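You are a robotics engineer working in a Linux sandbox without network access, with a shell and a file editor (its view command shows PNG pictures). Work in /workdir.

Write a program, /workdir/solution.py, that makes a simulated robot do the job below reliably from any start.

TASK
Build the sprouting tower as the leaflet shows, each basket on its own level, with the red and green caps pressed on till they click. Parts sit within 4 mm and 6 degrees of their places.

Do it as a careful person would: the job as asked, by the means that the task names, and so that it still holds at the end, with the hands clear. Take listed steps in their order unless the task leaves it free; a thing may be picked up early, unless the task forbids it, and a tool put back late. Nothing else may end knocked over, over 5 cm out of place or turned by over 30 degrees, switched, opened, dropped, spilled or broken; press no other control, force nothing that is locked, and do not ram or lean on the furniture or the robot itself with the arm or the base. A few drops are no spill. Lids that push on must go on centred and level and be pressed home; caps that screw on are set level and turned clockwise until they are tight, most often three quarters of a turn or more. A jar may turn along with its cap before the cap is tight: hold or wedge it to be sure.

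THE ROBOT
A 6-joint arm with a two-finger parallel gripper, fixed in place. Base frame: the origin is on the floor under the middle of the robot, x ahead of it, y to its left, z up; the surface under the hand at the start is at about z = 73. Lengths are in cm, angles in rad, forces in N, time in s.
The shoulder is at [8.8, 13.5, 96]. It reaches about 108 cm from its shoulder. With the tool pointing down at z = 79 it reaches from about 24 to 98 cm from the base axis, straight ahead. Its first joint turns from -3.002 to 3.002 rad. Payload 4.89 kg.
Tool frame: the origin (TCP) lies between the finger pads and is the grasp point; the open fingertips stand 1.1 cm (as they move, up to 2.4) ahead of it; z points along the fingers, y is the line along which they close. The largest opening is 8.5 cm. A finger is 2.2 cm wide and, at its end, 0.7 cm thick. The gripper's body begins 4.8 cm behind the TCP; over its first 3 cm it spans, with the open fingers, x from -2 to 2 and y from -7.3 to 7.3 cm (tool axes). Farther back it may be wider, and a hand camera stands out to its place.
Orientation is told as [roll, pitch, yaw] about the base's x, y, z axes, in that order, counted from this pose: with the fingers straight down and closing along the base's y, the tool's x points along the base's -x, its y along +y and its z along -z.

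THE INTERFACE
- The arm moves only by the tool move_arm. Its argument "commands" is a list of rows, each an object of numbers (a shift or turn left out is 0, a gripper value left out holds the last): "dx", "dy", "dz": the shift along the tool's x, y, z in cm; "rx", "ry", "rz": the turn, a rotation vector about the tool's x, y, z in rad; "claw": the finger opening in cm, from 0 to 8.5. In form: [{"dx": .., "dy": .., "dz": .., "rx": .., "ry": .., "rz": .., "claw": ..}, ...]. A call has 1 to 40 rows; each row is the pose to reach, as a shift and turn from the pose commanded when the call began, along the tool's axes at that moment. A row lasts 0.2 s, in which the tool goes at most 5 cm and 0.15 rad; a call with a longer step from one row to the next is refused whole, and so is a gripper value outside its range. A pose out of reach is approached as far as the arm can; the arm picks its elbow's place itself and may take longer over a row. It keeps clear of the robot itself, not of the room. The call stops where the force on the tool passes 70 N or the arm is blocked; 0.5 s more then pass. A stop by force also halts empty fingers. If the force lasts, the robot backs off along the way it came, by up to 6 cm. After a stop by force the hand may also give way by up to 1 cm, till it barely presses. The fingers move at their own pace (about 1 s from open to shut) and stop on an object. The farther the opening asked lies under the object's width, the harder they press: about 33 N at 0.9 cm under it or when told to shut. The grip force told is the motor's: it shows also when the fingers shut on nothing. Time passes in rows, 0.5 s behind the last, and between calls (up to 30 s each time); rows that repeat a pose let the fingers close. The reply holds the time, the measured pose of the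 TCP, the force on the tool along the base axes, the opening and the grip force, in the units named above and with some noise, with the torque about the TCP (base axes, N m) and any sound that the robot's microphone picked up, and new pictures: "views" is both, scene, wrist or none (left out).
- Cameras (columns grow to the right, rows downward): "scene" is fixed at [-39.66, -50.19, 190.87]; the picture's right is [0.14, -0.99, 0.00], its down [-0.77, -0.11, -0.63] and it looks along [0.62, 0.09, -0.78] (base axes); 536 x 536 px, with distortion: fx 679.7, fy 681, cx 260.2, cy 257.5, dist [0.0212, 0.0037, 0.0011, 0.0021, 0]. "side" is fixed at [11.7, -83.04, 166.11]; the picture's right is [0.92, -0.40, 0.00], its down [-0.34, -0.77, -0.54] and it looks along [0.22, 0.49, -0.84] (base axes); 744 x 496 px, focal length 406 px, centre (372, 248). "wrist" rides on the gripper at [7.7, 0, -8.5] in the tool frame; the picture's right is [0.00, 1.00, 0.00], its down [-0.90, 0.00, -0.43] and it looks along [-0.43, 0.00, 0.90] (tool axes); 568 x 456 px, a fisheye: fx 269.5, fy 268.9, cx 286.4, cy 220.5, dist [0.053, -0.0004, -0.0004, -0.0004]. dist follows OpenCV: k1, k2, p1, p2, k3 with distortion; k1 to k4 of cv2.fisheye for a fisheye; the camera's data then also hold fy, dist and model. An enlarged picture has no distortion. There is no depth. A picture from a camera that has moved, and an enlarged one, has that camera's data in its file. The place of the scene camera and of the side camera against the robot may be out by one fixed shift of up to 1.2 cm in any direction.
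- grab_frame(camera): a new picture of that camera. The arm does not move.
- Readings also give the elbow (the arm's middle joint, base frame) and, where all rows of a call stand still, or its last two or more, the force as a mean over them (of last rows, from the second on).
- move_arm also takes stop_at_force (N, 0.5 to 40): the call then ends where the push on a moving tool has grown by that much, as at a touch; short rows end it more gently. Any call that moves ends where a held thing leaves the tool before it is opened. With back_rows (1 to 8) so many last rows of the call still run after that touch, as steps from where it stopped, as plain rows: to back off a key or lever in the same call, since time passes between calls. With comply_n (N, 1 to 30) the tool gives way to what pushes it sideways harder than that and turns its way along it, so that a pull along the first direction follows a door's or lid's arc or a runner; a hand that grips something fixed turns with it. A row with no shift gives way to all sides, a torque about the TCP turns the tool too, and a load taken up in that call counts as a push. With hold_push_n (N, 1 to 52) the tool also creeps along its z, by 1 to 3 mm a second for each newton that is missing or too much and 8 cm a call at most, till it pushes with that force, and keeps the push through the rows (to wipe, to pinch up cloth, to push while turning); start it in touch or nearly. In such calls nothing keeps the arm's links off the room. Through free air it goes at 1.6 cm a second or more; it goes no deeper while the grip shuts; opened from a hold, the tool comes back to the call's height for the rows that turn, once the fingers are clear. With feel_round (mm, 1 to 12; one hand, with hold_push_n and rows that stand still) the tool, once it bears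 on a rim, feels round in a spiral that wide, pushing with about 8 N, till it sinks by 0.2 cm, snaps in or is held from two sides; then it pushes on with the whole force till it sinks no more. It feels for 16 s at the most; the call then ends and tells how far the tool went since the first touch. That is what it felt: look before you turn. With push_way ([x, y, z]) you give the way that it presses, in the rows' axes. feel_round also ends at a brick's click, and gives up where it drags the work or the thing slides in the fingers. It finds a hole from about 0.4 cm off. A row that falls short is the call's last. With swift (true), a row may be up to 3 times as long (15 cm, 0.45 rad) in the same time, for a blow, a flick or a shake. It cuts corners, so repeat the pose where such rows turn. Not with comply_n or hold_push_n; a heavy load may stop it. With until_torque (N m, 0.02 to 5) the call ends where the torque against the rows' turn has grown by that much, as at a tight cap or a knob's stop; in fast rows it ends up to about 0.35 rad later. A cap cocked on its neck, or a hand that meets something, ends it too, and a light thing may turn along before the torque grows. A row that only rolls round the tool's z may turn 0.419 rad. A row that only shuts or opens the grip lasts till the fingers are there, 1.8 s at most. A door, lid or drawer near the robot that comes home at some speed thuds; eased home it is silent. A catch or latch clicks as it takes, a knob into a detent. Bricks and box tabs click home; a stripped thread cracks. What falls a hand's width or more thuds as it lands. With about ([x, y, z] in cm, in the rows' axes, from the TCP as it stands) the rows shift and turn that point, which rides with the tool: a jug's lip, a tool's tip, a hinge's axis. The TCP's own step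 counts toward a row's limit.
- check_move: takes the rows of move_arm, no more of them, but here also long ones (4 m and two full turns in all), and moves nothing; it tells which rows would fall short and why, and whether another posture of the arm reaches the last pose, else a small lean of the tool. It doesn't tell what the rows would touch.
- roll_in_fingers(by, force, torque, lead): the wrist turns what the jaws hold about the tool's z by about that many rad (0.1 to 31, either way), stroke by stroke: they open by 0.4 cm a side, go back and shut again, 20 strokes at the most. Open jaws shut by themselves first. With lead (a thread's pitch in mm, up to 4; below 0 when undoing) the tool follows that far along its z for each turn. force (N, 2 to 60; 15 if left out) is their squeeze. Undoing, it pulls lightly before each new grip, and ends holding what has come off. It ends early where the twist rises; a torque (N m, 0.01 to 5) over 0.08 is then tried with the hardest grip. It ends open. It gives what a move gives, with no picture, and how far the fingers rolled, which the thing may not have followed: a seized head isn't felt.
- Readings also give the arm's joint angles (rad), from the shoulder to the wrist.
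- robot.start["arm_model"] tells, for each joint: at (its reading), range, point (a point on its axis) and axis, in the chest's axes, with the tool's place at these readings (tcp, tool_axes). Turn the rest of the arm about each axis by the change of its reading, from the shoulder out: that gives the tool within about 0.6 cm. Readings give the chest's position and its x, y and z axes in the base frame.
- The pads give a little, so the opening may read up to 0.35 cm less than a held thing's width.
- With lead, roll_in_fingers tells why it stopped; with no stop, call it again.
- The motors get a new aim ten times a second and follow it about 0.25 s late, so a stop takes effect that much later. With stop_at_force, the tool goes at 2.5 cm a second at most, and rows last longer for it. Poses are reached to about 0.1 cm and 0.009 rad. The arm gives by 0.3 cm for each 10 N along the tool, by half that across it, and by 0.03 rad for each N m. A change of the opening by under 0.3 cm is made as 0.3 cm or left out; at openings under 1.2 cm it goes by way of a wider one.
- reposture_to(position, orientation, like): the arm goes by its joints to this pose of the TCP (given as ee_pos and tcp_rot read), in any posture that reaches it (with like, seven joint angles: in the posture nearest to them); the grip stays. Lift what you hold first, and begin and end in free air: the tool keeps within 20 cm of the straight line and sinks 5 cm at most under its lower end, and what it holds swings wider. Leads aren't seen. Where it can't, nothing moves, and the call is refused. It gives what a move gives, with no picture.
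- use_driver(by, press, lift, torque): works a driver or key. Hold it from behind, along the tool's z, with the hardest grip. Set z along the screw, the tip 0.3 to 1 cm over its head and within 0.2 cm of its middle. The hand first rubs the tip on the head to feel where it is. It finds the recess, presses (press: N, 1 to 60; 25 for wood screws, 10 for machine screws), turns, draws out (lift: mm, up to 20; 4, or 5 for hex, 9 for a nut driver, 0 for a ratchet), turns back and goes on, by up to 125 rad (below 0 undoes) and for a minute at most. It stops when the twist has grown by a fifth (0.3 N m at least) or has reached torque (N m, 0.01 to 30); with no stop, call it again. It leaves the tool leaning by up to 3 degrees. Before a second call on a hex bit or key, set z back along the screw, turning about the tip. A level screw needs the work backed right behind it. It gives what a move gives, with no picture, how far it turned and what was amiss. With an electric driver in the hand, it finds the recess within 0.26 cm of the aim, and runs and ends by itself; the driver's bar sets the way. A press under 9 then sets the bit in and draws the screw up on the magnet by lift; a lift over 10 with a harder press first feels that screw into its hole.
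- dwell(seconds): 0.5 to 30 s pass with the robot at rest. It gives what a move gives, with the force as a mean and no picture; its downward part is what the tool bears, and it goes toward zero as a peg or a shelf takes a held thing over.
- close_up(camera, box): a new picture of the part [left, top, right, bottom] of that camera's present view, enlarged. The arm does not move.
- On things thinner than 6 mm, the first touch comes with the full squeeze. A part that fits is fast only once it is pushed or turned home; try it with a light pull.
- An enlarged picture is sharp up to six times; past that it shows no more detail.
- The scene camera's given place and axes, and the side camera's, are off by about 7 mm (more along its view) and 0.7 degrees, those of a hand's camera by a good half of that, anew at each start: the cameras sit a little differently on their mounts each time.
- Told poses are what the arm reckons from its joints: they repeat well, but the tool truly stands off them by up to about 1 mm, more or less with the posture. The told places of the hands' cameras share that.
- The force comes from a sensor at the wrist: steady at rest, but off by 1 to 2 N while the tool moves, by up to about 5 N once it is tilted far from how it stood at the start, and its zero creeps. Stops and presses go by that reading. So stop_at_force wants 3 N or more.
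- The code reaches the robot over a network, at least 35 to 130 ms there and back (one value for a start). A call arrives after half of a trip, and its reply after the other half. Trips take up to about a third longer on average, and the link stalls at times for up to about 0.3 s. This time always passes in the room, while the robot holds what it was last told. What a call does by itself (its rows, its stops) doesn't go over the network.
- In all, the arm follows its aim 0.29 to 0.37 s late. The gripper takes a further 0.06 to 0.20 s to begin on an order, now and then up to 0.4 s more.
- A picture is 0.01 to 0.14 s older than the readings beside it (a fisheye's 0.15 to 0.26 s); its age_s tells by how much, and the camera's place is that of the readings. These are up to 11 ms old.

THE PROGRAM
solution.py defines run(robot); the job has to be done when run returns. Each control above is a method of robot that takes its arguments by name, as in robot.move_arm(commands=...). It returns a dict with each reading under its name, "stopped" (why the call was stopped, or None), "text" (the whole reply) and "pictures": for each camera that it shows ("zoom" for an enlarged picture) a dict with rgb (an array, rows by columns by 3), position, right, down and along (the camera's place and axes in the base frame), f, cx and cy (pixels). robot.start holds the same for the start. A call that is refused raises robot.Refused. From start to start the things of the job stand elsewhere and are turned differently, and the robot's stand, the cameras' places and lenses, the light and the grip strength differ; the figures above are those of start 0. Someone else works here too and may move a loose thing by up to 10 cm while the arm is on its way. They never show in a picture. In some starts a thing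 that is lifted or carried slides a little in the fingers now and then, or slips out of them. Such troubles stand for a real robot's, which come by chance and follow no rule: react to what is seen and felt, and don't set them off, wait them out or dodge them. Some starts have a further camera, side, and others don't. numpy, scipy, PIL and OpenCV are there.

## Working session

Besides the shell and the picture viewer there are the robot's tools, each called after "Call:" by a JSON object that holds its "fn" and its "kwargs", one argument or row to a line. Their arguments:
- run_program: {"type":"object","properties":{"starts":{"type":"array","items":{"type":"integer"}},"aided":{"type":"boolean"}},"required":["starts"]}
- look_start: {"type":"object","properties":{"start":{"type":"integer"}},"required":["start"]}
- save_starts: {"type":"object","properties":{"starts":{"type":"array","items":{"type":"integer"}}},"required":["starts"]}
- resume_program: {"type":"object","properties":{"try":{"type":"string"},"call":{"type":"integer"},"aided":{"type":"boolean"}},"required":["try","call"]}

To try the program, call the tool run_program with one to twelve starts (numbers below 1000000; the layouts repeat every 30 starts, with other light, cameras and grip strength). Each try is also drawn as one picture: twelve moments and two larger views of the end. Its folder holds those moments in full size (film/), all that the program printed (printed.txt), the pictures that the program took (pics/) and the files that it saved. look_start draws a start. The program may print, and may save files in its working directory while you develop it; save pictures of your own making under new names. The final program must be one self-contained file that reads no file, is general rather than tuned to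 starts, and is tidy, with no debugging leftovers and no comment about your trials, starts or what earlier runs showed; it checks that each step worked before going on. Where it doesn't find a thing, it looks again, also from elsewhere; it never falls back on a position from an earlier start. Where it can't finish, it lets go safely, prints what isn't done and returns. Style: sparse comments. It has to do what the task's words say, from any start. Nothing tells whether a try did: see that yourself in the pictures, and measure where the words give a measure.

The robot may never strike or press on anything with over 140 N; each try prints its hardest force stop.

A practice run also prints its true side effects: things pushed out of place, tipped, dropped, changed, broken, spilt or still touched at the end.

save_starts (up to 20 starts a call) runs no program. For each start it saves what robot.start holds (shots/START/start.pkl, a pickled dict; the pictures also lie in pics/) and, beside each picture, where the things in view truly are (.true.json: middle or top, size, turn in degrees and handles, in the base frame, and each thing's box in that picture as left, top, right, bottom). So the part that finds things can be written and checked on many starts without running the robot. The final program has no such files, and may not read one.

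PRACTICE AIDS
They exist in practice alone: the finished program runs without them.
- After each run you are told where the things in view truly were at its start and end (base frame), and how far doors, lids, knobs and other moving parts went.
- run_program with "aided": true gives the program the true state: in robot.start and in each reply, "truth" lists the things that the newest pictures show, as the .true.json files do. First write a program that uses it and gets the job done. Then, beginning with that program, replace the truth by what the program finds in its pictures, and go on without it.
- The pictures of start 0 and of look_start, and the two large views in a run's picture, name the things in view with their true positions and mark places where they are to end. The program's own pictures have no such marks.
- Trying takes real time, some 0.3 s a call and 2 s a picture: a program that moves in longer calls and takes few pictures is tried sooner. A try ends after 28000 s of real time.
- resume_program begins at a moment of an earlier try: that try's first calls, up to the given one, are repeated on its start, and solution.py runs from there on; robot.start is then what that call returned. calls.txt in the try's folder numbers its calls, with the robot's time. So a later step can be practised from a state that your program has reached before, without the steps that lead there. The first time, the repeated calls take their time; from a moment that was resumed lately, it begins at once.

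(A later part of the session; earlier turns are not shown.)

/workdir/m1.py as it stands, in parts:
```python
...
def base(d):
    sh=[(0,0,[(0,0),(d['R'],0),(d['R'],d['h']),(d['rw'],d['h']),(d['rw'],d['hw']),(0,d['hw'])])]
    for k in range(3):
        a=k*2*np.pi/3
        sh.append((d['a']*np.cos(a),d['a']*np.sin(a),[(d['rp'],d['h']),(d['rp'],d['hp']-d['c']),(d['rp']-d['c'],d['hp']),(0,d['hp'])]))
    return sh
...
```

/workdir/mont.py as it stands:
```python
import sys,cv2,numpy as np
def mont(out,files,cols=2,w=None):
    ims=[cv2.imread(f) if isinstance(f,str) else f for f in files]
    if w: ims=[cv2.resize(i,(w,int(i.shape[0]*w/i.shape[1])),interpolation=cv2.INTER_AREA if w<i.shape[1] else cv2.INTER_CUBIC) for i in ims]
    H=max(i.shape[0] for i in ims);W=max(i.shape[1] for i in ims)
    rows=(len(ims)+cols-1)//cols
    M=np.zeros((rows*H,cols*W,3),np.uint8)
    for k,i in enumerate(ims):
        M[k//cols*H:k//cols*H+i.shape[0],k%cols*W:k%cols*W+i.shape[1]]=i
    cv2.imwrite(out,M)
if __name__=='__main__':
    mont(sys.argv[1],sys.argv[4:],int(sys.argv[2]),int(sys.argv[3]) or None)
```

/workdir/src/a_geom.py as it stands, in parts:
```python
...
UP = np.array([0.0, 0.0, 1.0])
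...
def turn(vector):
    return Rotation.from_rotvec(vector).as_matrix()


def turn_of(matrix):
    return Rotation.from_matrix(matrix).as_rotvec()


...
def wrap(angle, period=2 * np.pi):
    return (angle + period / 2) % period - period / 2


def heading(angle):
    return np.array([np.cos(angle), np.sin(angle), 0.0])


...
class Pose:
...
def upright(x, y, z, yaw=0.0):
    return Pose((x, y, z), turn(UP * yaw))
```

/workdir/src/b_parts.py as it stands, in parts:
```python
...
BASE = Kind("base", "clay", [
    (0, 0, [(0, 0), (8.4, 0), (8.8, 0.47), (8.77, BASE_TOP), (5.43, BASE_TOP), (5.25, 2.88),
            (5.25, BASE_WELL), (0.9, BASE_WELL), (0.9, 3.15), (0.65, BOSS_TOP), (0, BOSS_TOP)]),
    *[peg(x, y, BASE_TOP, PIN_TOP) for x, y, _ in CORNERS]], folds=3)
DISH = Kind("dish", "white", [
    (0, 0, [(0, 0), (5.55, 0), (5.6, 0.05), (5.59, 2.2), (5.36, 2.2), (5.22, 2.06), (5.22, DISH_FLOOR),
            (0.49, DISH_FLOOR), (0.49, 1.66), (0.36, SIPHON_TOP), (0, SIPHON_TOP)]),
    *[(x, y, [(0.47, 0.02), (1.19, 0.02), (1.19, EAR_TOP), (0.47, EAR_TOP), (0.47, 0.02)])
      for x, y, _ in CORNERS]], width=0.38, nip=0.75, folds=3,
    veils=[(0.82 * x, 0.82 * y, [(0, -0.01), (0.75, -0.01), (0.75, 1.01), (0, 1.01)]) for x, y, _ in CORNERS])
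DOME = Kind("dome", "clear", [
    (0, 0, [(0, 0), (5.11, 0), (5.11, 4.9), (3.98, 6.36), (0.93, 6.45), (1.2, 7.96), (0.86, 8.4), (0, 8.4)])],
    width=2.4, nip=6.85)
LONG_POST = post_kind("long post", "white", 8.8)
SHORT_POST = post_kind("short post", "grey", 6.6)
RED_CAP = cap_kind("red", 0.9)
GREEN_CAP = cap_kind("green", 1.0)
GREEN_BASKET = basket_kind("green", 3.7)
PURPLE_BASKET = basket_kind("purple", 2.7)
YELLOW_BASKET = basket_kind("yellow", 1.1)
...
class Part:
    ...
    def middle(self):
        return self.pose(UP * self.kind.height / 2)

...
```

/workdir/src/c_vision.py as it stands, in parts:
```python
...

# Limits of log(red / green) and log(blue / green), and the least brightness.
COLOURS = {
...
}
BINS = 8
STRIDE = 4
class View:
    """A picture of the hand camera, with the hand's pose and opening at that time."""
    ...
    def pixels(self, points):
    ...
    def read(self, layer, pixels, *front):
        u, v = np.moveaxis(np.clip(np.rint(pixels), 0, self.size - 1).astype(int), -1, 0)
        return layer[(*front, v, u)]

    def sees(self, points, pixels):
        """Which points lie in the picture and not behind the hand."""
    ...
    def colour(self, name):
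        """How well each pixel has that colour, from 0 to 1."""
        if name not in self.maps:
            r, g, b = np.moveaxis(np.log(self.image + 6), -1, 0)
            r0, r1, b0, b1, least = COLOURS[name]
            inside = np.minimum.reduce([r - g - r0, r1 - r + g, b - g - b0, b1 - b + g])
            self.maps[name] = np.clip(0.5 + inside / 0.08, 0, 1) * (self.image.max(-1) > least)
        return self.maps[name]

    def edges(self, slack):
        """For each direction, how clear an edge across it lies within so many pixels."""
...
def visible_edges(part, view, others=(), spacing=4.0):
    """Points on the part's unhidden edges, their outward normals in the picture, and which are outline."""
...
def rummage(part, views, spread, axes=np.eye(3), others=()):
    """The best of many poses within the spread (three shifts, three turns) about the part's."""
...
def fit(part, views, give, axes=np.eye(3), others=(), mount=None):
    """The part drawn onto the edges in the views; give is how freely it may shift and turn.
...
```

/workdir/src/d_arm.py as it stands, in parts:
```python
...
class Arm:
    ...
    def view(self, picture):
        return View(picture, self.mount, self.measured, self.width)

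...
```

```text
truly, at the start (base frame, cm): sprouting tower base middle [54.6, -32.6, 75.3], turned -168.0 degrees; wheatgrass basket middle [39.2, -68.4, 76.3], turned -15.0 degrees; long post middle [62.5, -8.5, 79.1], turned -136.0 degrees; long post middle [66.3, -12.5, 79.1], turned -136.0 degrees; long post middle [66.5, -4.7, 79.1], turned -136.0 degrees; sprouting dish middle [79.5, -0.2, 74.6], turned -136.0 degrees; red cabbage basket middle [33.2, -43.1, 76.3], turned -135.0 degrees; short post middle [97.1, -11.3, 78.0], turned -136.0 degrees; short post middle [93.3, -7.3, 78.0], turned -136.0 degrees; short post middle [93.1, -15.1, 78.0], turned -136.0 degrees; sprouting dish middle [83.1, -19.8, 74.6], turned 129.0 degrees; wheat grain basket middle [46.6, -57.9, 76.3], turned 149.0 degrees; clear dome middle [20.9, -56.2, 77.7], turned -135.0 degrees; siphon cap middle [24.0, -46.5, 74.4], turned 107.0 degrees; siphon cap middle [32.2, -76.0, 74.4], turned -112.0 degrees; post cap middle [40.7, -48.4, 74.5], turned 62.0 degrees
truly, at the end (base frame, cm): sprouting tower base middle [54.6, -32.6, 75.3], turned -168.0 degrees; wheatgrass basket middle [39.2, -68.4, 76.3], turned -15.0 degrees; long post middle [62.5, -8.5, 79.1], turned -136.0 degrees; long post middle [66.3, -12.5, 79.1], turned -136.0 degrees; long post middle [66.5, -4.7, 79.1], turned -136.0 degrees; sprouting dish middle [79.5, -0.2, 74.6], turned -136.0 degrees; red cabbage basket middle [33.2, -43.1, 76.3], turned -135.0 degrees; short post middle [97.1, -11.3, 78.0], turned -136.0 degrees; short post middle [93.3, -7.3, 78.0], turned -136.0 degrees; short post middle [93.1, -15.1, 78.0], turned -136.0 degrees; sprouting dish middle [83.1, -19.8, 74.6], turned 129.0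 degrees; wheat grain basket middle [46.6, -57.9, 76.3], turned 149.0 degrees; clear dome middle [20.9, -56.2, 77.7], turned -135.0 degrees; siphon cap middle [24.0, -46.5, 74.4], turned 107.0 degrees; siphon cap middle [32.2, -76.0, 74.4], turned -112.0 degrees; post cap middle [40.7, -48.4, 74.5], turned 62.0 degrees
6.0, 74.4], 'size': [1.8, 1.7, 2.4], 'yaw': -112.0, 'tilt': 90, 'foot_top_z': [73.5, 75.2]}, {'name': 'post cap', 'centre': [40.7, -48.4, 74.5], 'size': [2.0, 1.9, 2.4], 'yaw': 62.0, 'tilt': 90, 'foot_top_z': [73.5, 75.4]}]}
{'stopped': None, 'text': 'every row is in reach', 'every row is in reach': '', 'truth': [{'name': 'sprouting tower base', 'centre': [54.6, -32.6, 75.3], 'size': [17.6, 17.6, 4.7], 'yaw': -168.0, 'tilt': 0, 'foot_top_z': [73.0, 77.7]}, {'name': 'wheatgrass basket', 'centre': [39.2, -68.4, 76.3], 'size': [8.8, 8.8, 5.6], 'yaw': -15.0, 'tilt': 0, 'foot_top_z': [73.5, 79.1]}, {'name': 'long post', 'centre': [62.5, -8.5, 79.1], 'size': [1.8, 1.7, 11.2], 'yaw': -136.0, 'tilt': 0, 'foot_top_z': [73.5, 84.7]}, {'name': 'long post', 'centre': [66.3, -12.5, 79.1], 'size': [1.8, 1.7, 11.2], 'yaw': -136.0, 'tilt': 0, 'foot_top_z': [73.5, 84.7]}, {'name': 'long post', 'centre': [66.5, -4.7, 79.1], 'size': [1.8, 1.7, 11.2], 'yaw': -136.0, 'tilt': 0, 'foot_top_z': [73.5, 84.7]}, {'name': 'sprouting dish', 'centre': [79.5, -0.2, 74.6], 'size': [14.7, 13.8, 2.2], 'yaw': -136.0, 'tilt': 0, 'foot_top_z': [73.5, 75.7]}, {'name': 'red cabbage basket', 'centre': [33.2, -43.1, 76.3], 'size': [8.8, 8.8, 5.6], 'yaw': -135.0, 'tilt': 0, 'foot_top_z': [73.5, 79.1]}, {'name': 'short post', 'centre': [97.1, -11.3, 78.0], 'size': [1.8, 1.7, 9.0], 'yaw': -136.0, 'tilt': 0, 'foot_top_z': [73.5, 82.5]}, {'name': 'short post', 'centre': [93.3, -7.3, 78.0], 'size': [1.8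, 1.7, 9.0], 'yaw': -136.0, 'tilt': 0, 'foot_top_z': [73.5, 82.5]}, {'name': 'short post', 'centre': [93.1, -15.1, 78.0], 'size': [1.8, 1.7, 9.0], 'yaw': -136.0, 'tilt': 0, 'foot_top_z': [73.5, 82.5]}, {'name': 'sprouting dish', 'centre': [83.1, -19.8, 74.6], 'size': [14.7, 13.8, 2.2], 'yaw': 129.0, 'tilt': 0, 'foot_top_z': [73.5, 75.7]}, {'name': 'wheat grain basket', 'centre': [46.6, -57.9, 76.3], 'size': [8.8, 8.8, 5.6], 'yaw': 149.0, 'tilt': 0, 'foot_top_z': [73.5, 79.1]}, {'name': 'clear dome', 'centre': [20.9, -56.2, 77.7], 'size': [10.2, 10.2, 8.4], 'yaw': -135.0, 'tilt': 0, 'foot_top_z': [73.5, 81.9]}, {'name': 'siphon cap', 'centre': [24.0, -46.5, 74.4], 'size': [1.8, 1.7, 2.4], 'yaw': 107.0, 'tilt': 90, 'foot_top_z': [73.5, 75.2]}, {'name': 'siphon cap', 'centre': [32.2, -76.0, 74.4], 'size': [1.8, 1.7, 2.4], 'yaw': -112.0, 'tilt': 90, 'foot_top_z': [73.5, 75.2]}, {'name': 'post cap', 'centre': [40.7, -48.4, 74.5], 'size': [2.0, 1.9, 2.4], 'yaw': 62.0, 'tilt': 90, 'foot_top_z': [73.5, 75.4]}]}

start 12: the program ran to its end; ended at 37 s after 20 calls; force stops 0; side effects: none; picture: runs/005_start12/film.png
truly, at the start (base frame, cm): sprouting tower base middle [46.7, -26.1, 75.3], turned 73.0 degrees; wheatgrass basket middle [26.2, -63.9, 76.3], turned -107.0 degrees; long post middle [51.9, -4.5, 79.1], turned -133.0 degrees; long post middle [55.9, -8.3, 79.1], turned -133.0 degrees; long post middle [55.7, -0.5, 79.1], turned -133.0 degrees; sprouting dish middle [68.6, 6.8, 74.6], turned -131.0 degrees; red cabbage basket middle [23.9, -35.1, 76.3], turned 40.0 degrees; short post middle [86.6, -5.7, 78.0], turned -133.0 degrees; short post middle [82.6, -1.9, 78.0], turned -133.0 degrees; short post middle [82.8, -9.7, 78.0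], turned -133.0 degrees; sprouting dish middle [70.5, -15.2, 74.6], turned -133.0 degrees; wheat grain basket middle [40.2, -47.3, 76.3], turned -172.0 degrees; clear dome middle [16.0, -48.5, 77.7], turned -138.0 degrees; siphon cap middle [28.1, -47.7, 74.4], turned 46.0 degrees; siphon cap middle [7.5, -50.5, 74.4], turned 27.0 degrees; post cap middle [30.5, -52.3, 74.5], turned -40.0 degrees
truly, at the end (base frame, cm): sprouting tower base middle [46.7, -26.1, 75.3], turned 73.0 degrees; wheatgrass basket middle [26.2, -63.9, 76.3], turned -107.0 degrees; long post middle [51.9, -4.5, 79.1], turned -133.0 degrees; long post middle [55.9, -8.3, 79.1], turned -133.0 degrees; long post middle [55.7, -0.5, 79.1], turned -133.0 degrees; sprouting dish middle [68.6, 6.8, 74.6], turned -131.0 degrees; red cabbage basket middle [23.9, -35.1, 76.3], turned 40.0 degrees; short post middle [86.6, -5.7, 78.0], turned -133.0 degrees; short post middle [82.6, -1.9, 78.0], turned -133.0 degrees; short post middle [82.8, -9.7, 78.0], turned -133.0 degrees; sprouting dish middle [70.5, -15.2, 74.6], turned -133.0 degrees; wheat grain basket middle [40.2, -47.3, 76.3], turned -172.0 degrees; clear dome middle [16.0, -48.5, 77.7], turned -138.0 degrees; siphon cap middle [28.1, -47.7, 74.4], turned 46.0 degrees; siphon cap middle [7.5, -50.5, 74.4], turned 27.0 degrees; post cap middle [30.5, -52.3, 74.5], turned -40.0 degrees
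 [7.5, -50.5, 74.4], 'size': [1.8, 1.7, 2.4], 'yaw': 27.0, 'tilt': 90, 'foot_top_z': [73.2, 75.5]}, {'name': 'post cap', 'centre': [30.5, -52.3, 74.5], 'size': [2.0, 1.9, 2.4], 'yaw': -40.0, 'tilt': 90, 'foot_top_z': [73.5, 75.4]}]}
{'stopped': None, 'text': 'every row is in reach', 'every row is in reach': '', 'truth': [{'name': 'sprouting tower base', 'centre': [46.7, -26.1, 75.3], 'size': [17.6, 17.6, 4.7], 'yaw': 73.0, 'tilt': 0, 'foot_top_z': [73.0, 77.7]}, {'name': 'wheatgrass basket', 'centre': [26.2, -63.9, 76.3], 'size': [8.8, 8.8, 5.6], 'yaw': -107.0, 'tilt': 0, 'foot_top_z': [73.5, 79.1]}, {'name': 'long post', 'centre': [51.9, -4.5, 79.1], 'size': [1.8, 1.7, 11.2], 'yaw': -133.0, 'tilt': 0, 'foot_top_z': [73.5, 84.7]}, {'name': 'long post', 'centre': [55.9, -8.3, 79.1], 'size': [1.8, 1.7, 11.2], 'yaw': -133.0, 'tilt': 0, 'foot_top_z': [73.5, 84.7]}, {'name': 'long post', 'centre': [55.7, -0.5, 79.1], 'size': [1.8, 1.7, 11.2], 'yaw': -133.0, 'tilt': 0, 'foot_top_z': [73.5, 84.7]}, {'name': 'sprouting dish', 'centre': [68.6, 6.8, 74.6], 'size': [14.7, 13.8, 2.2], 'yaw': -131.0, 'tilt': 0, 'foot_top_z': [73.5, 75.7]}, {'name': 'red cabbage basket', 'centre': [23.9, -35.1, 76.3], 'size': [8.8, 8.8, 5.6], 'yaw': 40.0, 'tilt': 0, 'foot_top_z': [73.5, 79.1]}, {'name': 'short post', 'centre': [86.6, -5.7, 78.0], 'size': [1.8, 1.7, 9.0], 'yaw': -133.0, 'tilt': 0, 'foot_top_z': [73.5, 82.5]}, {'name': 'short post', 'centre': [82.6, -1.9, 78.0], 'size': [1.8, 1.7, 9.0], 'yaw': -133.0, 'tilt': 0, 'foot_top_z': [73.5, 82.5]}, {'name': 'short post', 'centre': [82.8, -9.7, 78.0], 'size': [1.8, 1.7, 9.0], 'yaw': -133.0, 'tilt': 0, 'foot_top_z': [73.5, 82.5]}, {'name': 'sprouting dish', 'centre': [70.5, -15.2, 74.6], 'size': [14.7, 13.8, 2.2], 'yaw': -133.0, 'tilt': 0, 'foot_top_z':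 [73.5, 75.7]}, {'name': 'wheat grain basket', 'centre': [40.2, -47.3, 76.3], 'size': [8.8, 8.8, 5.6], 'yaw': -172.0, 'tilt': 0, 'foot_top_z': [73.5, 79.1]}, {'name': 'clear dome', 'centre': [16.0, -48.5, 77.7], 'size': [10.2, 10.2, 8.4], 'yaw': -138.0, 'tilt': 0, 'foot_top_z': [73.5, 81.9]}, {'name': 'siphon cap', 'centre': [28.1, -47.7, 74.4], 'size': [1.8, 1.7, 2.4], 'yaw': 46.0, 'tilt': 90, 'foot_top_z': [73.5, 75.2]}, {'name': 'siphon cap', 'centre': [7.5, -50.5, 74.4], 'size': [1.8, 1.7, 2.4], 'yaw': 27.0, 'tilt': 90, 'foot_top_z': [73.2, 75.5]}, {'name': 'post cap', 'centre': [30.5, -52.3, 74.5], 'size': [2.0, 1.9, 2.4], 'yaw': -40.0, 'tilt': 90, 'foot_top_z': [73.5, 75.4]}]}
```

```bash
cd /workdir; cut -c1-420 runs/005_start0/printed.txt | head -12; ls runs/005_start0/pics | grep png; python mont.py tmp/a.png 3 620 runs/005_start4/pics/0{02,04,06,08,10}_wrist.png runs/005_start4/pics/014_zoom.png 2>&1 | tail -1
```

```text
go [ 52.622 -35.571 103.6  ] [-0.042 -0.029 -0.04 ] [ 0.002 -0.002 -0.004] 3.9 [ -0.883  57.025 103.56   -0.002  -0.001   0.235] [-0.883, 0.215, 0.0, 1.609, 1.826, 1.573, -0.236]
go [ 69.631 -19.805 103.6  ] [-0.031  0.035  0.   ] [0.002 0.002 0.   ] 3.2 [ -0.503  65.289 103.6     0.002  -0.002   0.201] [-0.503, 0.405, 0.0, 1.353, 1.756, 1.573, -0.201]
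go [ 72.564   3.214 103.6  ] [-0.024  0.026  0.01 ] [-0.002  0.    -0.001] 3.2 [ -0.155  65.257 103.61    0.      0.002   0.204] [-0.154, 0.405, 0.0, 1.351, 1.756, 1.571, -0.202]
go [ 41.909 -56.14  103.6  ] [-0.059 -0.    -0.03 ] [-0.001  0.004  0.002] 5.4 [ -1.205  65.347 103.57    0.004   0.      0.201] [-1.206, 0.407, 0.0, 1.351, 1.754, 1.569, -0.202]
go [ 20.481 -65.049 103.6  ] [-0.031  0.009  0.03 ] [ 0.004 -0.    -0.001] 3.2 [ -1.553  65.264 103.63   -0.001  -0.004   0.202] [-1.553, 0.405, 0.0, 1.351, 1.756, 1.574, -0.202]
go [ 51.032 -34.357  94.6  ] [-0.072 -0.013  0.05 ] [-0.     0.004  0.001] 4.7 [-0.891 55.083 94.65   0.004 -0.001  0.238] [-0.892, 0.248, 0.0, 1.808, 2.053, 1.571, -0.239]
go [ 50.931 -25.874  88.6  ] [-0.051 -0.056  0.01 ] [0. 0. 0.] 5.8 [-0.785 50.07  88.61   0.     0.     1.633] [-0.785, 0.227, 0.0, 2.021, 2.248, 1.571, -1.634]
go [ 42.823 -36.501  88.6  ] [-0.043  0.021 -0.03 ] [-0.002  0.    -0.002] 9.5 [-1.043 49.991 88.57  -0.002  0.001 -1.107] [-1.044, 0.227, 0.0, 2.025, 2.251, 1.569, 1.107]
{'stopped': None, 'text': "would fall short: row 2 (row 2: the arm would meet the robot's body; short by 13.4 cm and 0.663 rad; no clear posture reaches the last pose from here; it does with the tool turned by [0.419, 0.332, 0.0] rad about the base axes)", 'would fall short': "row 2 (row 2: the arm would meet the robot's body; short by 13.4 cm and 0.663 rad; no clear posture reaches the last pose from here; it does w
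{'stopped': None, 'text': 'would fall short: row 2 (row 2: joint 3 at its end (1 is at the shoulder); short by 2.0 cm and 0.052 rad; no clear posture reaches the last pose from here; it does with the tool turned by [0.367, -0.367, 0.0] rad about the base axes)', 'would fall short': 'row 2 (row 2: joint 3 at its end (1 is at the shoulder); short by 2.0 cm and 0.052 rad; no clear posture reaches the last pose from here
{'stopped': None, 'text': 'every row is in reach', 'every row is in reach': '', 'truth': [{'name': 'sprouting tower base', 'centre': [46.5, -30.9, 75.3], 'size': [17.6, 17.6, 4.7], 'yaw': 13.0, 'tilt': 0, 'foot_top_z': [73.0, 77.7]}, {'name': 'wheatgrass basket', 'centre': [28.4, -71.6, 76.3], 'size': [8.8, 8.8, 5.6], 'yaw': 178.0, 'tilt': 0, 'foot_top_z': [73.5, 79.1]}, {'name': 'long post', 'centre': [54.2, -9.8, 7
000_scene.png
000_side.png
000_wrist.png
002_wrist.png
005_wrist.png
007_wrist.png
010_wrist.png
012_wrist.png
015_zoom.png
018_zoom.png
022_zoom.png
AttributeError: 'NoneType' object has no attribute 'shape'
```

```bash
cd /workdir && python mont.py tmp/a.png 3 620 $(ls runs/005_start4/pics/*_wrist.png | tail -5) $(ls runs/005_start4/pics/*zoom.png | sed -n 2p)
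```

```text
(no output)
```

View /workdir/tmp/a.png

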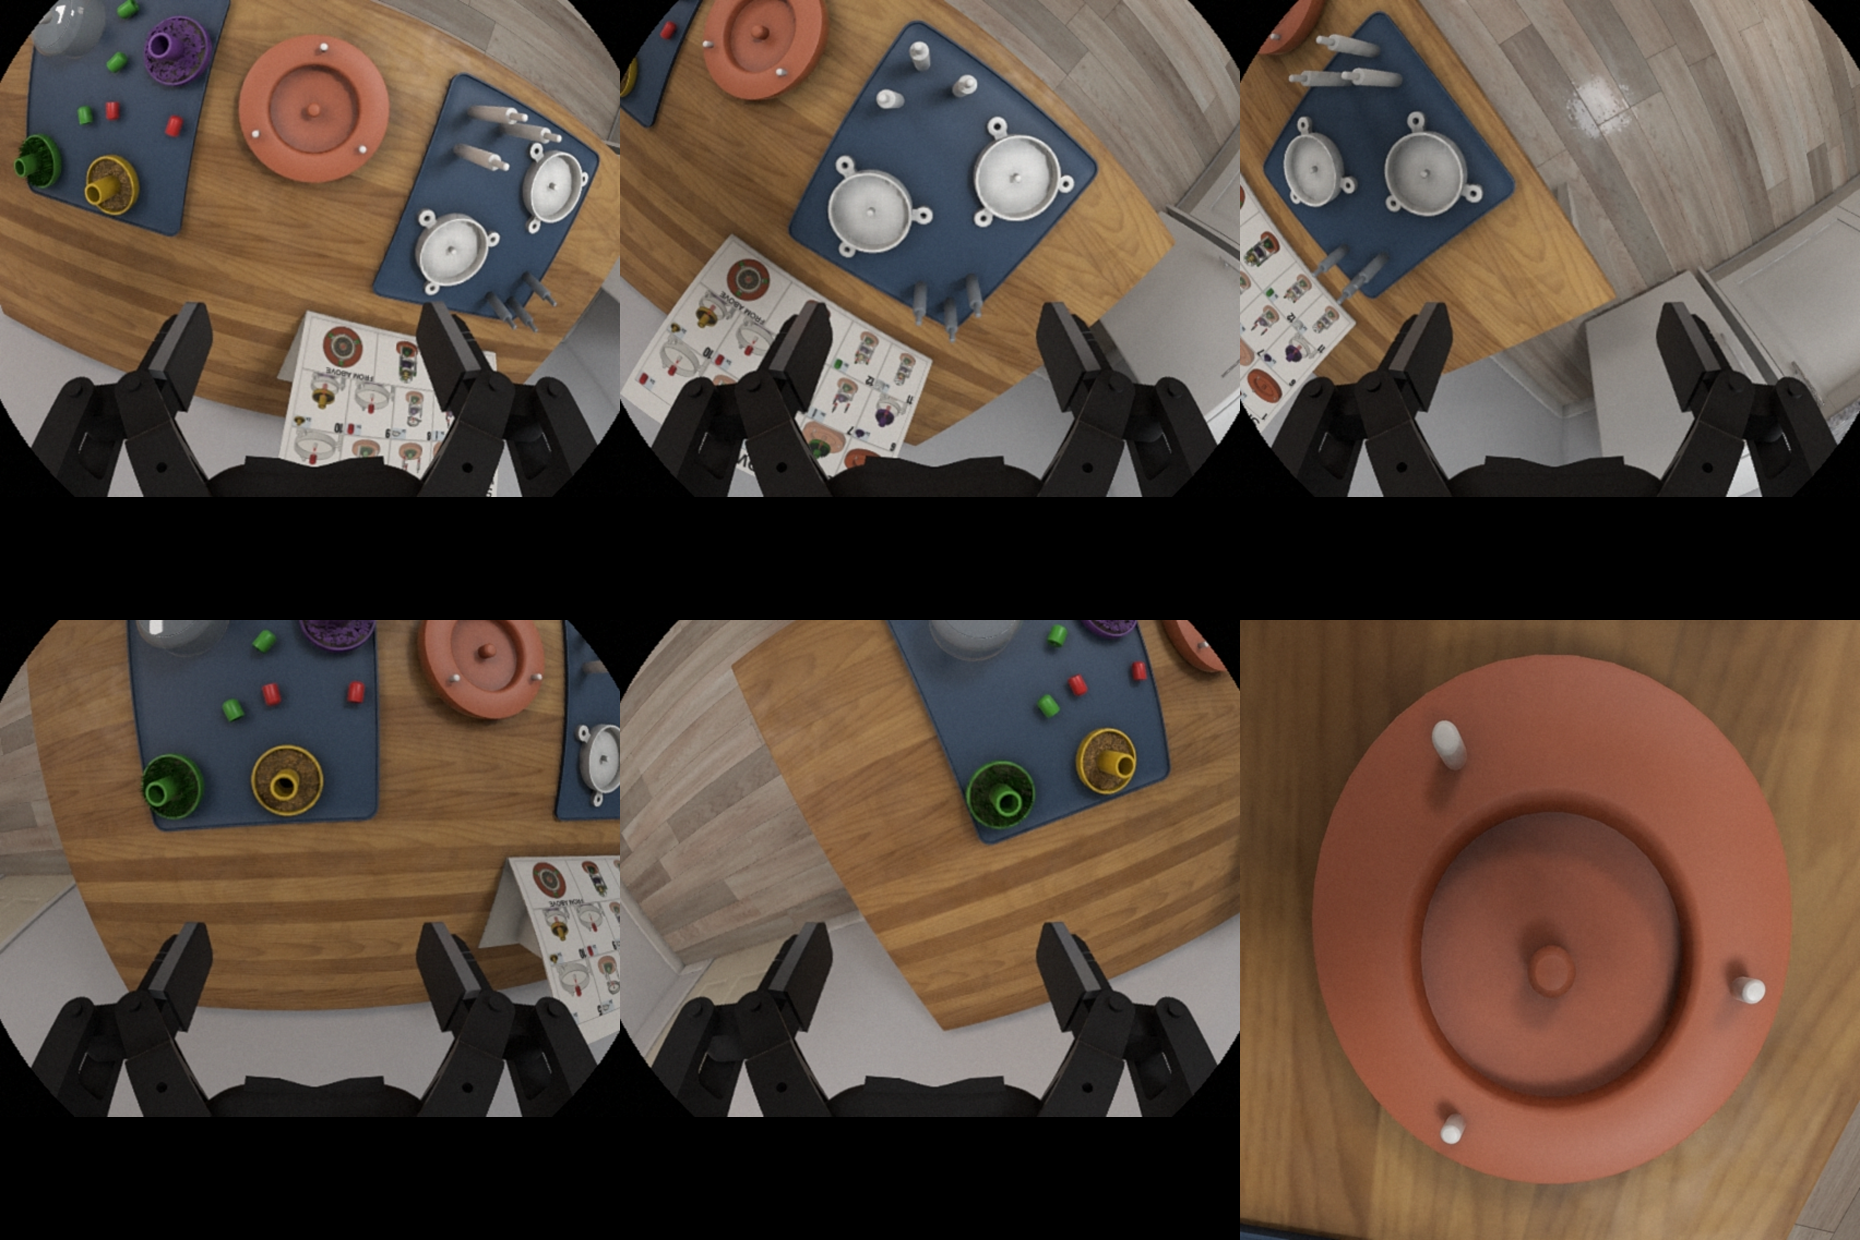

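```bash
cd /workdir && cat > lib.py <<'E'
import glob,pickle,time,sys
for f in sorted(glob.glob('/workdir/src/[a-y]_*.py')): exec(compile(open(f).read(),f,'exec'))
from mont import mont
np.set_printoptions(precision=2,suppress=True,linewidth=200)
NAMES={'sprouting tower base':BASE,'sprouting dish':DISH,'long post':LONG_POST,'short post':SHORT_POST,'wheatgrass basket':GREEN_BASKET,'red cabbage basket':PURPLE_BASKET,'wheat grain basket':YELLOW_BASKET,'clear dome':DOME,'siphon cap':RED_CAP,'post cap':GREEN_CAP}
def truth_parts(truth):
    out=[]
    for t in truth:
        k=NAMES.get(t['name']); 
        if k is None: continue
        c=np.array(t['centre']); yaw=np.radians(t['yaw']+90)
        if t['tilt']>45:
            R=turn(UP*yaw)@turn([0,np.pi/2,0]); out.append(Part(k,Pose(c-R[:,2]*k.height/2,R)))
        else:
            if k is DISH: c=c-1.4*heading(yaw)
            out.append(Part(k,upright(c[0],c[1],c[2]-k.height/2 if k is not BASE else 73,yaw)))
    return out
def load(s,run='005'):
    S=pickle.load(open(f'/workdir/runs/{run}_start{s}/shots.pkl','rb')); M=Pose()
    T={(t['name'],tuple(t['centre'])):t for x in S for t in x.get('truth') or []}
    return [View(x['pic'],M,Pose(x['p'],x['R']),x['w']) for x in S],truth_parts(T.values()),M
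STARTS=[0,1,3,4,7,10,13,16,17,18,2,12]
def draw(view,parts,k=1,others=None,col=(0,255,0)):
    im=cv2.resize((255*(np.clip(view.image[...,::-1],0,255)/255)**.7).astype(np.uint8),None,fx=k,fy=k,interpolation=cv2.INTER_CUBIC)
    for p in parts:
        pts,n,o=visible_edges(p,view,parts if others is None else others)[:3]; px=view.pixels(pts); s=view.sees(pts,px)
        for (u,v),oo in zip(px[s],o[s]): cv2.circle(im,(int((u+.5)*k),int((v+.5)*k)),1 if k>1 else 0,(0,0,255) if oo else (255,128,0),-1 if k>1 else 1)
    return im
E
cat > c1.py <<'E'
from lib import *
A={}
for s in STARTS:
    V,T,M=load(s); acc={}
    for v in V[1:6]:
        L=np.log(v.image+6); F=np.dstack([L[...,0]-L[...,1],L[...,2]-L[...,1],v.image.max(-1)])
        for p in T:
            if not v.sees(p.middle[None],v.pixels(p.middle[None]))[0]: continue
            q=rummage(p,[v],[.5,.5,0,0,0,0],others=T)
            pts,n,o=visible_edges(q,v,T); px=v.pixels(pts); k=o&v.sees(pts,px)
            acc.setdefault(p.kind.name,[]).append(v.read(F,px[k]-2.6*n[k]))
            if p.kind is BASE: acc.setdefault('wood',[]).append(v.read(F,px[k]+12*n[k]))
            if p.kind is DISH: acc.setdefault('blue',[]).append(v.read(F,px[k]+6*n[k]))
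    for k,a in acc.items(): A.setdefault(k,[]).append(np.percentile(np.vstack(a),[15,50,85],axis=0).T)
for k,a in A.items():
    a=np.array(a); print(f'{k:14s} r/g p15 {a[:,0,0].min():.2f} med {a[:,0,1].min():.2f}..{a[:,0,1].max():.2f} p85 {a[:,0,2].max():.2f} | b/g {a[:,1,0].min():.2f} med {a[:,1,1].min():.2f}..{a[:,1,1].max():.2f} {a[:,1,2].max():.2f} | v {a[:,2,0].min():.0f} med {a[:,2,1].min():.0f}..{a[:,2,1].max():.0f} {a[:,2,2].max():.0f}')
E
time python c1.py
```

```text
base           r/g p15 0.01 med 0.38..0.48 p85 0.56 | b/g -0.38 med -0.31..-0.19 -0.01 | v 128 med 157..235 254
wood           r/g p15 0.18 med 0.23..0.35 p85 0.53 | b/g -0.50 med -0.44..-0.31 -0.16 | v 92 med 124..202 225
green basket   r/g p15 -0.71 med -0.58..-0.44 p85 -0.37 | b/g -1.14 med -0.92..-0.69 -0.51 | v 46 med 75..144 184
long post      r/g p15 -0.08 med -0.05..0.04 p85 0.08 | b/g -0.11 med -0.07..0.02 0.07 | v 103 med 156..240 254
dish           r/g p15 -0.06 med -0.05..0.03 p85 0.05 | b/g -0.10 med -0.08..0.02 0.04 | v 118 med 156..235 254
blue           r/g p15 -0.27 med -0.18..0.01 p85 0.05 | b/g -0.09 med -0.02..0.19 0.25 | v 59 med 90..141 238
purple basket  r/g p15 0.18 med 0.29..0.39 p85 0.49 | b/g 0.37 med 0.49..0.64 0.69 | v 62 med 85..138 168
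short post     r/g p15 -0.12 med -0.09..0.01 p85 0.08 | b/g -0.08 med -0.03..0.08 0.13 | v 42 med 77..140 169
yellow basket  r/g p15 0.08 med 0.13..0.23 p85 0.29 | b/g -1.38 med -1.06..-0.80 -0.45 | v 74 med 102..176 248
red cap        r/g p15 0.51 med 0.84..1.09 p85 1.19 | b/g -0.14 med -0.08..0.05 0.12 | v 95 med 126..212 242
dome           r/g p15 -0.15 med -0.10..0.01 p85 0.04 | b/g -0.09 med -0.04..0.07 0.11 | v 84 med 102..155 229
green cap      r/g p15 -0.73 med -0.63..-0.49 p85 -0.22 | b/g -0.94 med -0.82..-0.56 -0.23 | v 52 med 105..158 203
real	0m19.855s
user	0m19.760s
sys	0m0.272s
```

```bash
cd /workdir && python - <<'E'
s=open('src/c_vision.py').read()
i=s.index('# Limits of log'); j=s.index('BINS = 8')
s=s[:i]+'''# Hue (degrees), its tolerance and the limits of saturation in the plane of log(red / green)
# and log(blue / green), then the least brightness.
COLOURS = {
    "white": (0, 999, -1, 0.18, 80),
    "grey": (0, 999, -1, 0.18, 30),
    "clear": (0, 999, -1, 0.33, 45),
    "clay": (-26, 17, 0.26, 0.95, 40),
    "red": (0, 16, 0.55, 9, 40),
    "green": (-126, 24, 0.38, 9, 20),
    "purple": (58, 26, 0.32, 9, 20),
    "yellow": (-81, 16, 0.52, 9, 40),
    "blue": (135, 32, 0.12, 0.8, 15),
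}
'''+s[j:]
i=s.index('            r, g, b = np.moveaxis'); j=s.index('        return self.maps[name]')
s=s[:i]+'''            r, g, b = np.moveaxis(np.log(self.image + 6), -1, 0)
            hue, tolerance, palest, deepest, darkest = COLOURS[name]
            depth = np.hypot(r - g, b - g)
            sideways = np.radians(tolerance) - np.abs(wrap(np.arctan2(b - g, r - g) - np.radians(hue)))
            inside = np.minimum.reduce([sideways * (depth + 0.1), depth - palest, deepest - depth])
            self.maps[name] = np.clip(0.5 + inside / 0.08, 0, 1) * (self.image.max(-1) > darkest)
'''+s[j:]
open('src/c_vision.py','w').write(s)
E
cat > c2.py <<'E'
from lib import *
C={'white':(255,255,255),'clay':(60,120,220),'red':(0,0,255),'green':(0,200,0),'purple':(200,0,200),'yellow':(0,255,255),'blue':(255,100,0)}
ims=[]
for s in STARTS:
    V,T,M=load(s); v=V[1]
    im=np.zeros(v.image.shape)
    for k,c in C.items(): im+=v.colour(k)[...,None]*c
    ims.append(np.vstack([v.image[:290,:,::-1],np.clip(im,0,255)[:290]]).astype(np.uint8))
mont('tmp/a.png',ims,4,480)
E
python c2.py
```

```text
(no output)
```

View /workdir/tmp/a.png

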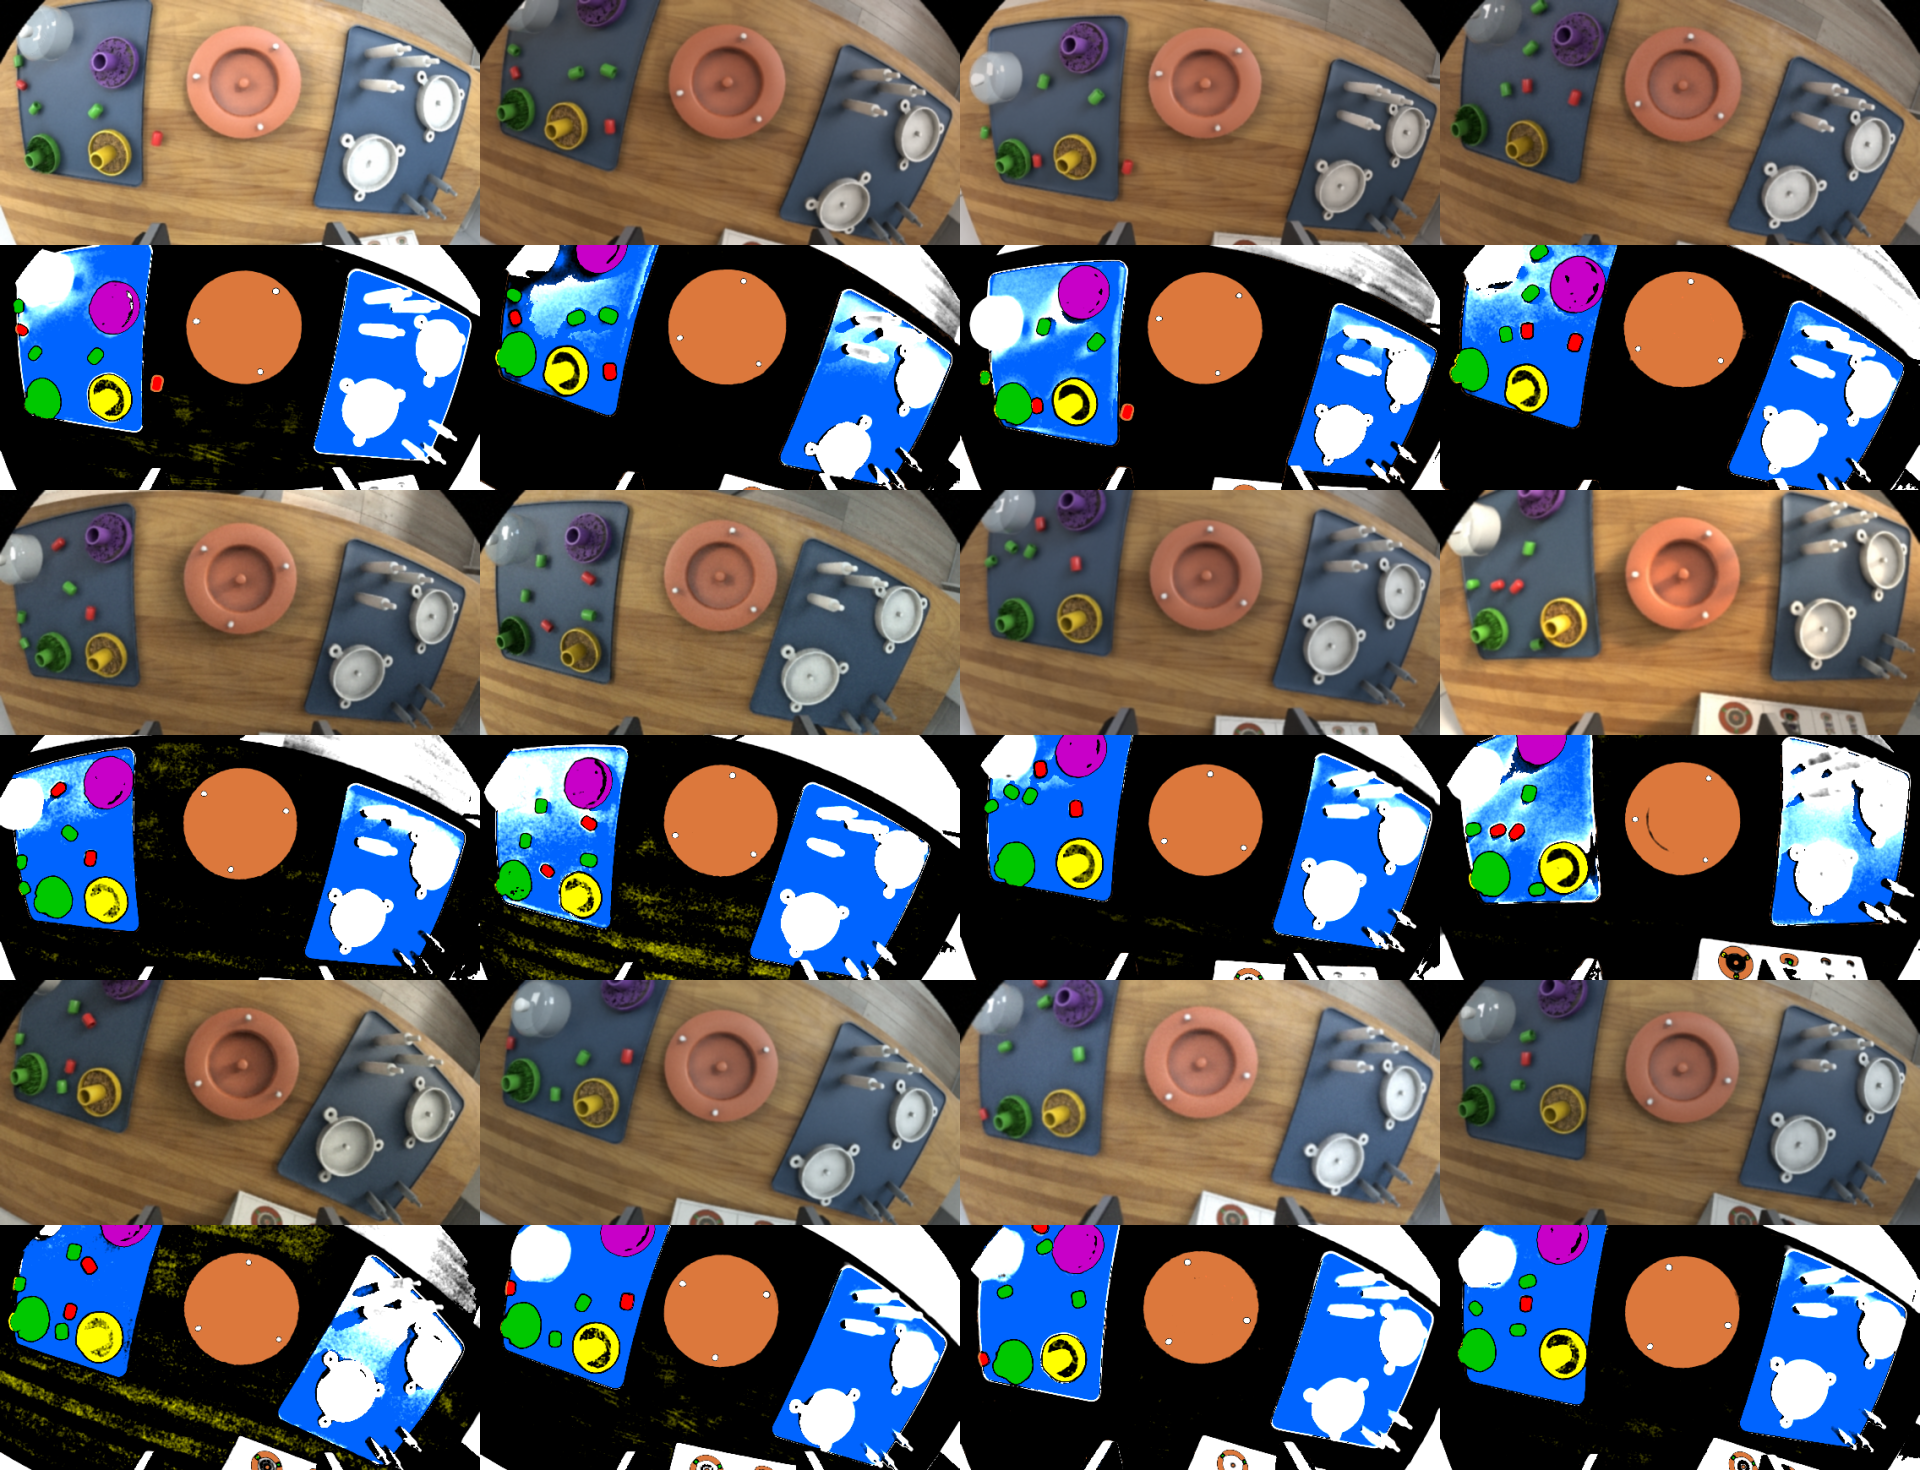

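```bash
cd /workdir && sed -i 's/^    "blue": (135, 32, 0.12, 0.8, 15),/    "blue": (135, 32, 0.12, 0.8, 15),\n    "wood": (-52, 17, 0.24, 0.8, 30),/' src/c_vision.py && cat > c3.py <<'E'
from lib import *
ims=[]
for s in STARTS:
    V,T,M=load(s); base=[p for p in T if p.kind is BASE][0]
    b=rummage(base,V[6:9],[.5,.5,0,0,0,0]); 
    for _ in range(2): b=fit(b,V[6:9]+V[1:3],[1,1,0,0,0,.1],mount=M)
    for v in V: v.pose=v.told@M
    g=np.arange(-60,60,.25); P=np.stack([*np.meshgrid(g+b.pose.p[0],g+b.pose.p[1]),np.full((len(g),)*2,73.6)],-1)
    wood=blue=seen=0
    for v in V[:6]:
        px=v.pixels(P); ok=v.sees(P,px)
        wood=np.maximum(wood,v.read(v.colour('wood'),px)*ok); blue=np.maximum(blue,v.read(v.colour('blue'),px)*ok); seen=seen|ok
    m=cv2.morphologyEx((blue>.5).astype(np.uint8),cv2.MORPH_OPEN,np.ones((3,3)))
    out=[]
    for c in cv2.findContours(m,cv2.RETR_EXTERNAL,1)[0]:
        if cv2.contourArea(c)>4000: r=cv2.minAreaRect(c); out.append((np.array(r[1])*.25+.25,round(r[2],1)))
    print(s,M.p,turn_of(M.R)*100,b.pose.p-base.pose.p,out)
    ims.append((np.dstack([blue,seen*.3,wood])*255).astype(np.uint8))
mont('tmp/a.png',ims,6,320)
E
python c3.py; ls runs/004_start0/pics | grep zoom.png | tr '\n' ' '
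```

```text
0 [-0.25  0.08 -0.04] [-0.16 -0.02  0.6 ] [-0.01 -0.05  0.  ] [(array([32.58, 35.32]), 46.5), (array([32.67, 35.12]), 43.4)]
1 [-0.26  0.08  0.76] [ 0.41 -0.3  -1.17] [0.05 0.03 0.  ] [(array([32.37, 35.11]), 47.3), (array([32.25, 34.98]), 42.3)]
3 [-0.25  0.14 -0.66] [ 0.02 -0.55  0.14] [-0.01  0.15 -0.  ] [(array([32.19, 35.24]), 45.9), (array([32.42, 35.08]), 45.0)]
4 [-0.02 -0.38  0.62] [-0.14 -0.51  0.29] [ 0.07 -0.06  0.  ] [(array([32.5 , 35.31]), 47.4), (array([32.3 , 32.94]), 46.0)]
7 [ 0.25  0.33 -0.3 ] [ 1.28 -0.22  0.15] [ 0.33 -0.47 -0.  ] [(array([32.6 , 35.08]), 45.0), (array([32.69, 35.64]), 48.7)]
10 [ 0.05  0.32 -0.28] [ 0.49 -0.75  1.16] [ 0.12 -0.54 -0.  ] [(array([32.54, 35.46]), 43.7), (array([32.51, 35.65]), 44.6)]
13 [-0.4   0.37 -0.72] [ 0.77 -0.89 -0.07] [ 0.02 -0.   -0.  ] [(array([32.31, 35.3 ]), 46.5), (array([32.6 , 35.08]), 45.0)]
16 [ 0.13  0.2  -0.06] [ 0.41 -0.02 -0.51] [ 0.01  0.06 -0.  ] [(array([32.02, 34.87]), 50.7), (array([32.  , 34.85]), 48.7)]
17 [ 0.22 -0.06 -0.19] [ 0.3  -0.45 -0.55] [-0.02 -0.05 -0.  ] [(array([32.15, 35.19]), 37.9), (array([32.25, 27.83]), 45.0)]
18 [ 0.12  0.   -0.25] [0.86 0.2  0.12] [ 0.03  0.07 -0.  ] [(array([32.49, 37.1 ]), 46.3), (array([32.42, 35.25]), 45.0)]
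2 [ 0.17  0.67 -0.12] [ 0.86  0.4  -0.63] [ 0.06  0.04 -0.  ] [(array([32.44, 35.28]), 43.9), (array([32.6, 34.9]), 45.0)]
12 [-0.08 -0.16 -0.32] [ 0.48  0.11 -0.19] [ 0.01  0.05 -0.  ] [(array([32.56, 35.45]), 47.0), (array([32.42, 35.25]), 45.0)]
036_zoom.png 038_zoom.png 041_zoom.png 047_zoom.png 048_zoom.png 049_zoom.png 050_zoom.png 055_zoom.png 063_zoom.png 070_zoom.png 078_zoom.png 085_zoom.png 093_zoom.png 100_zoom.png 108_zoom.png 115_zoom.png 122_zoom.png 129_zoom.png 136_zoom.png 143_zoom.png 150_zoom.png 157_zoom.png 164_zoom.png 
```

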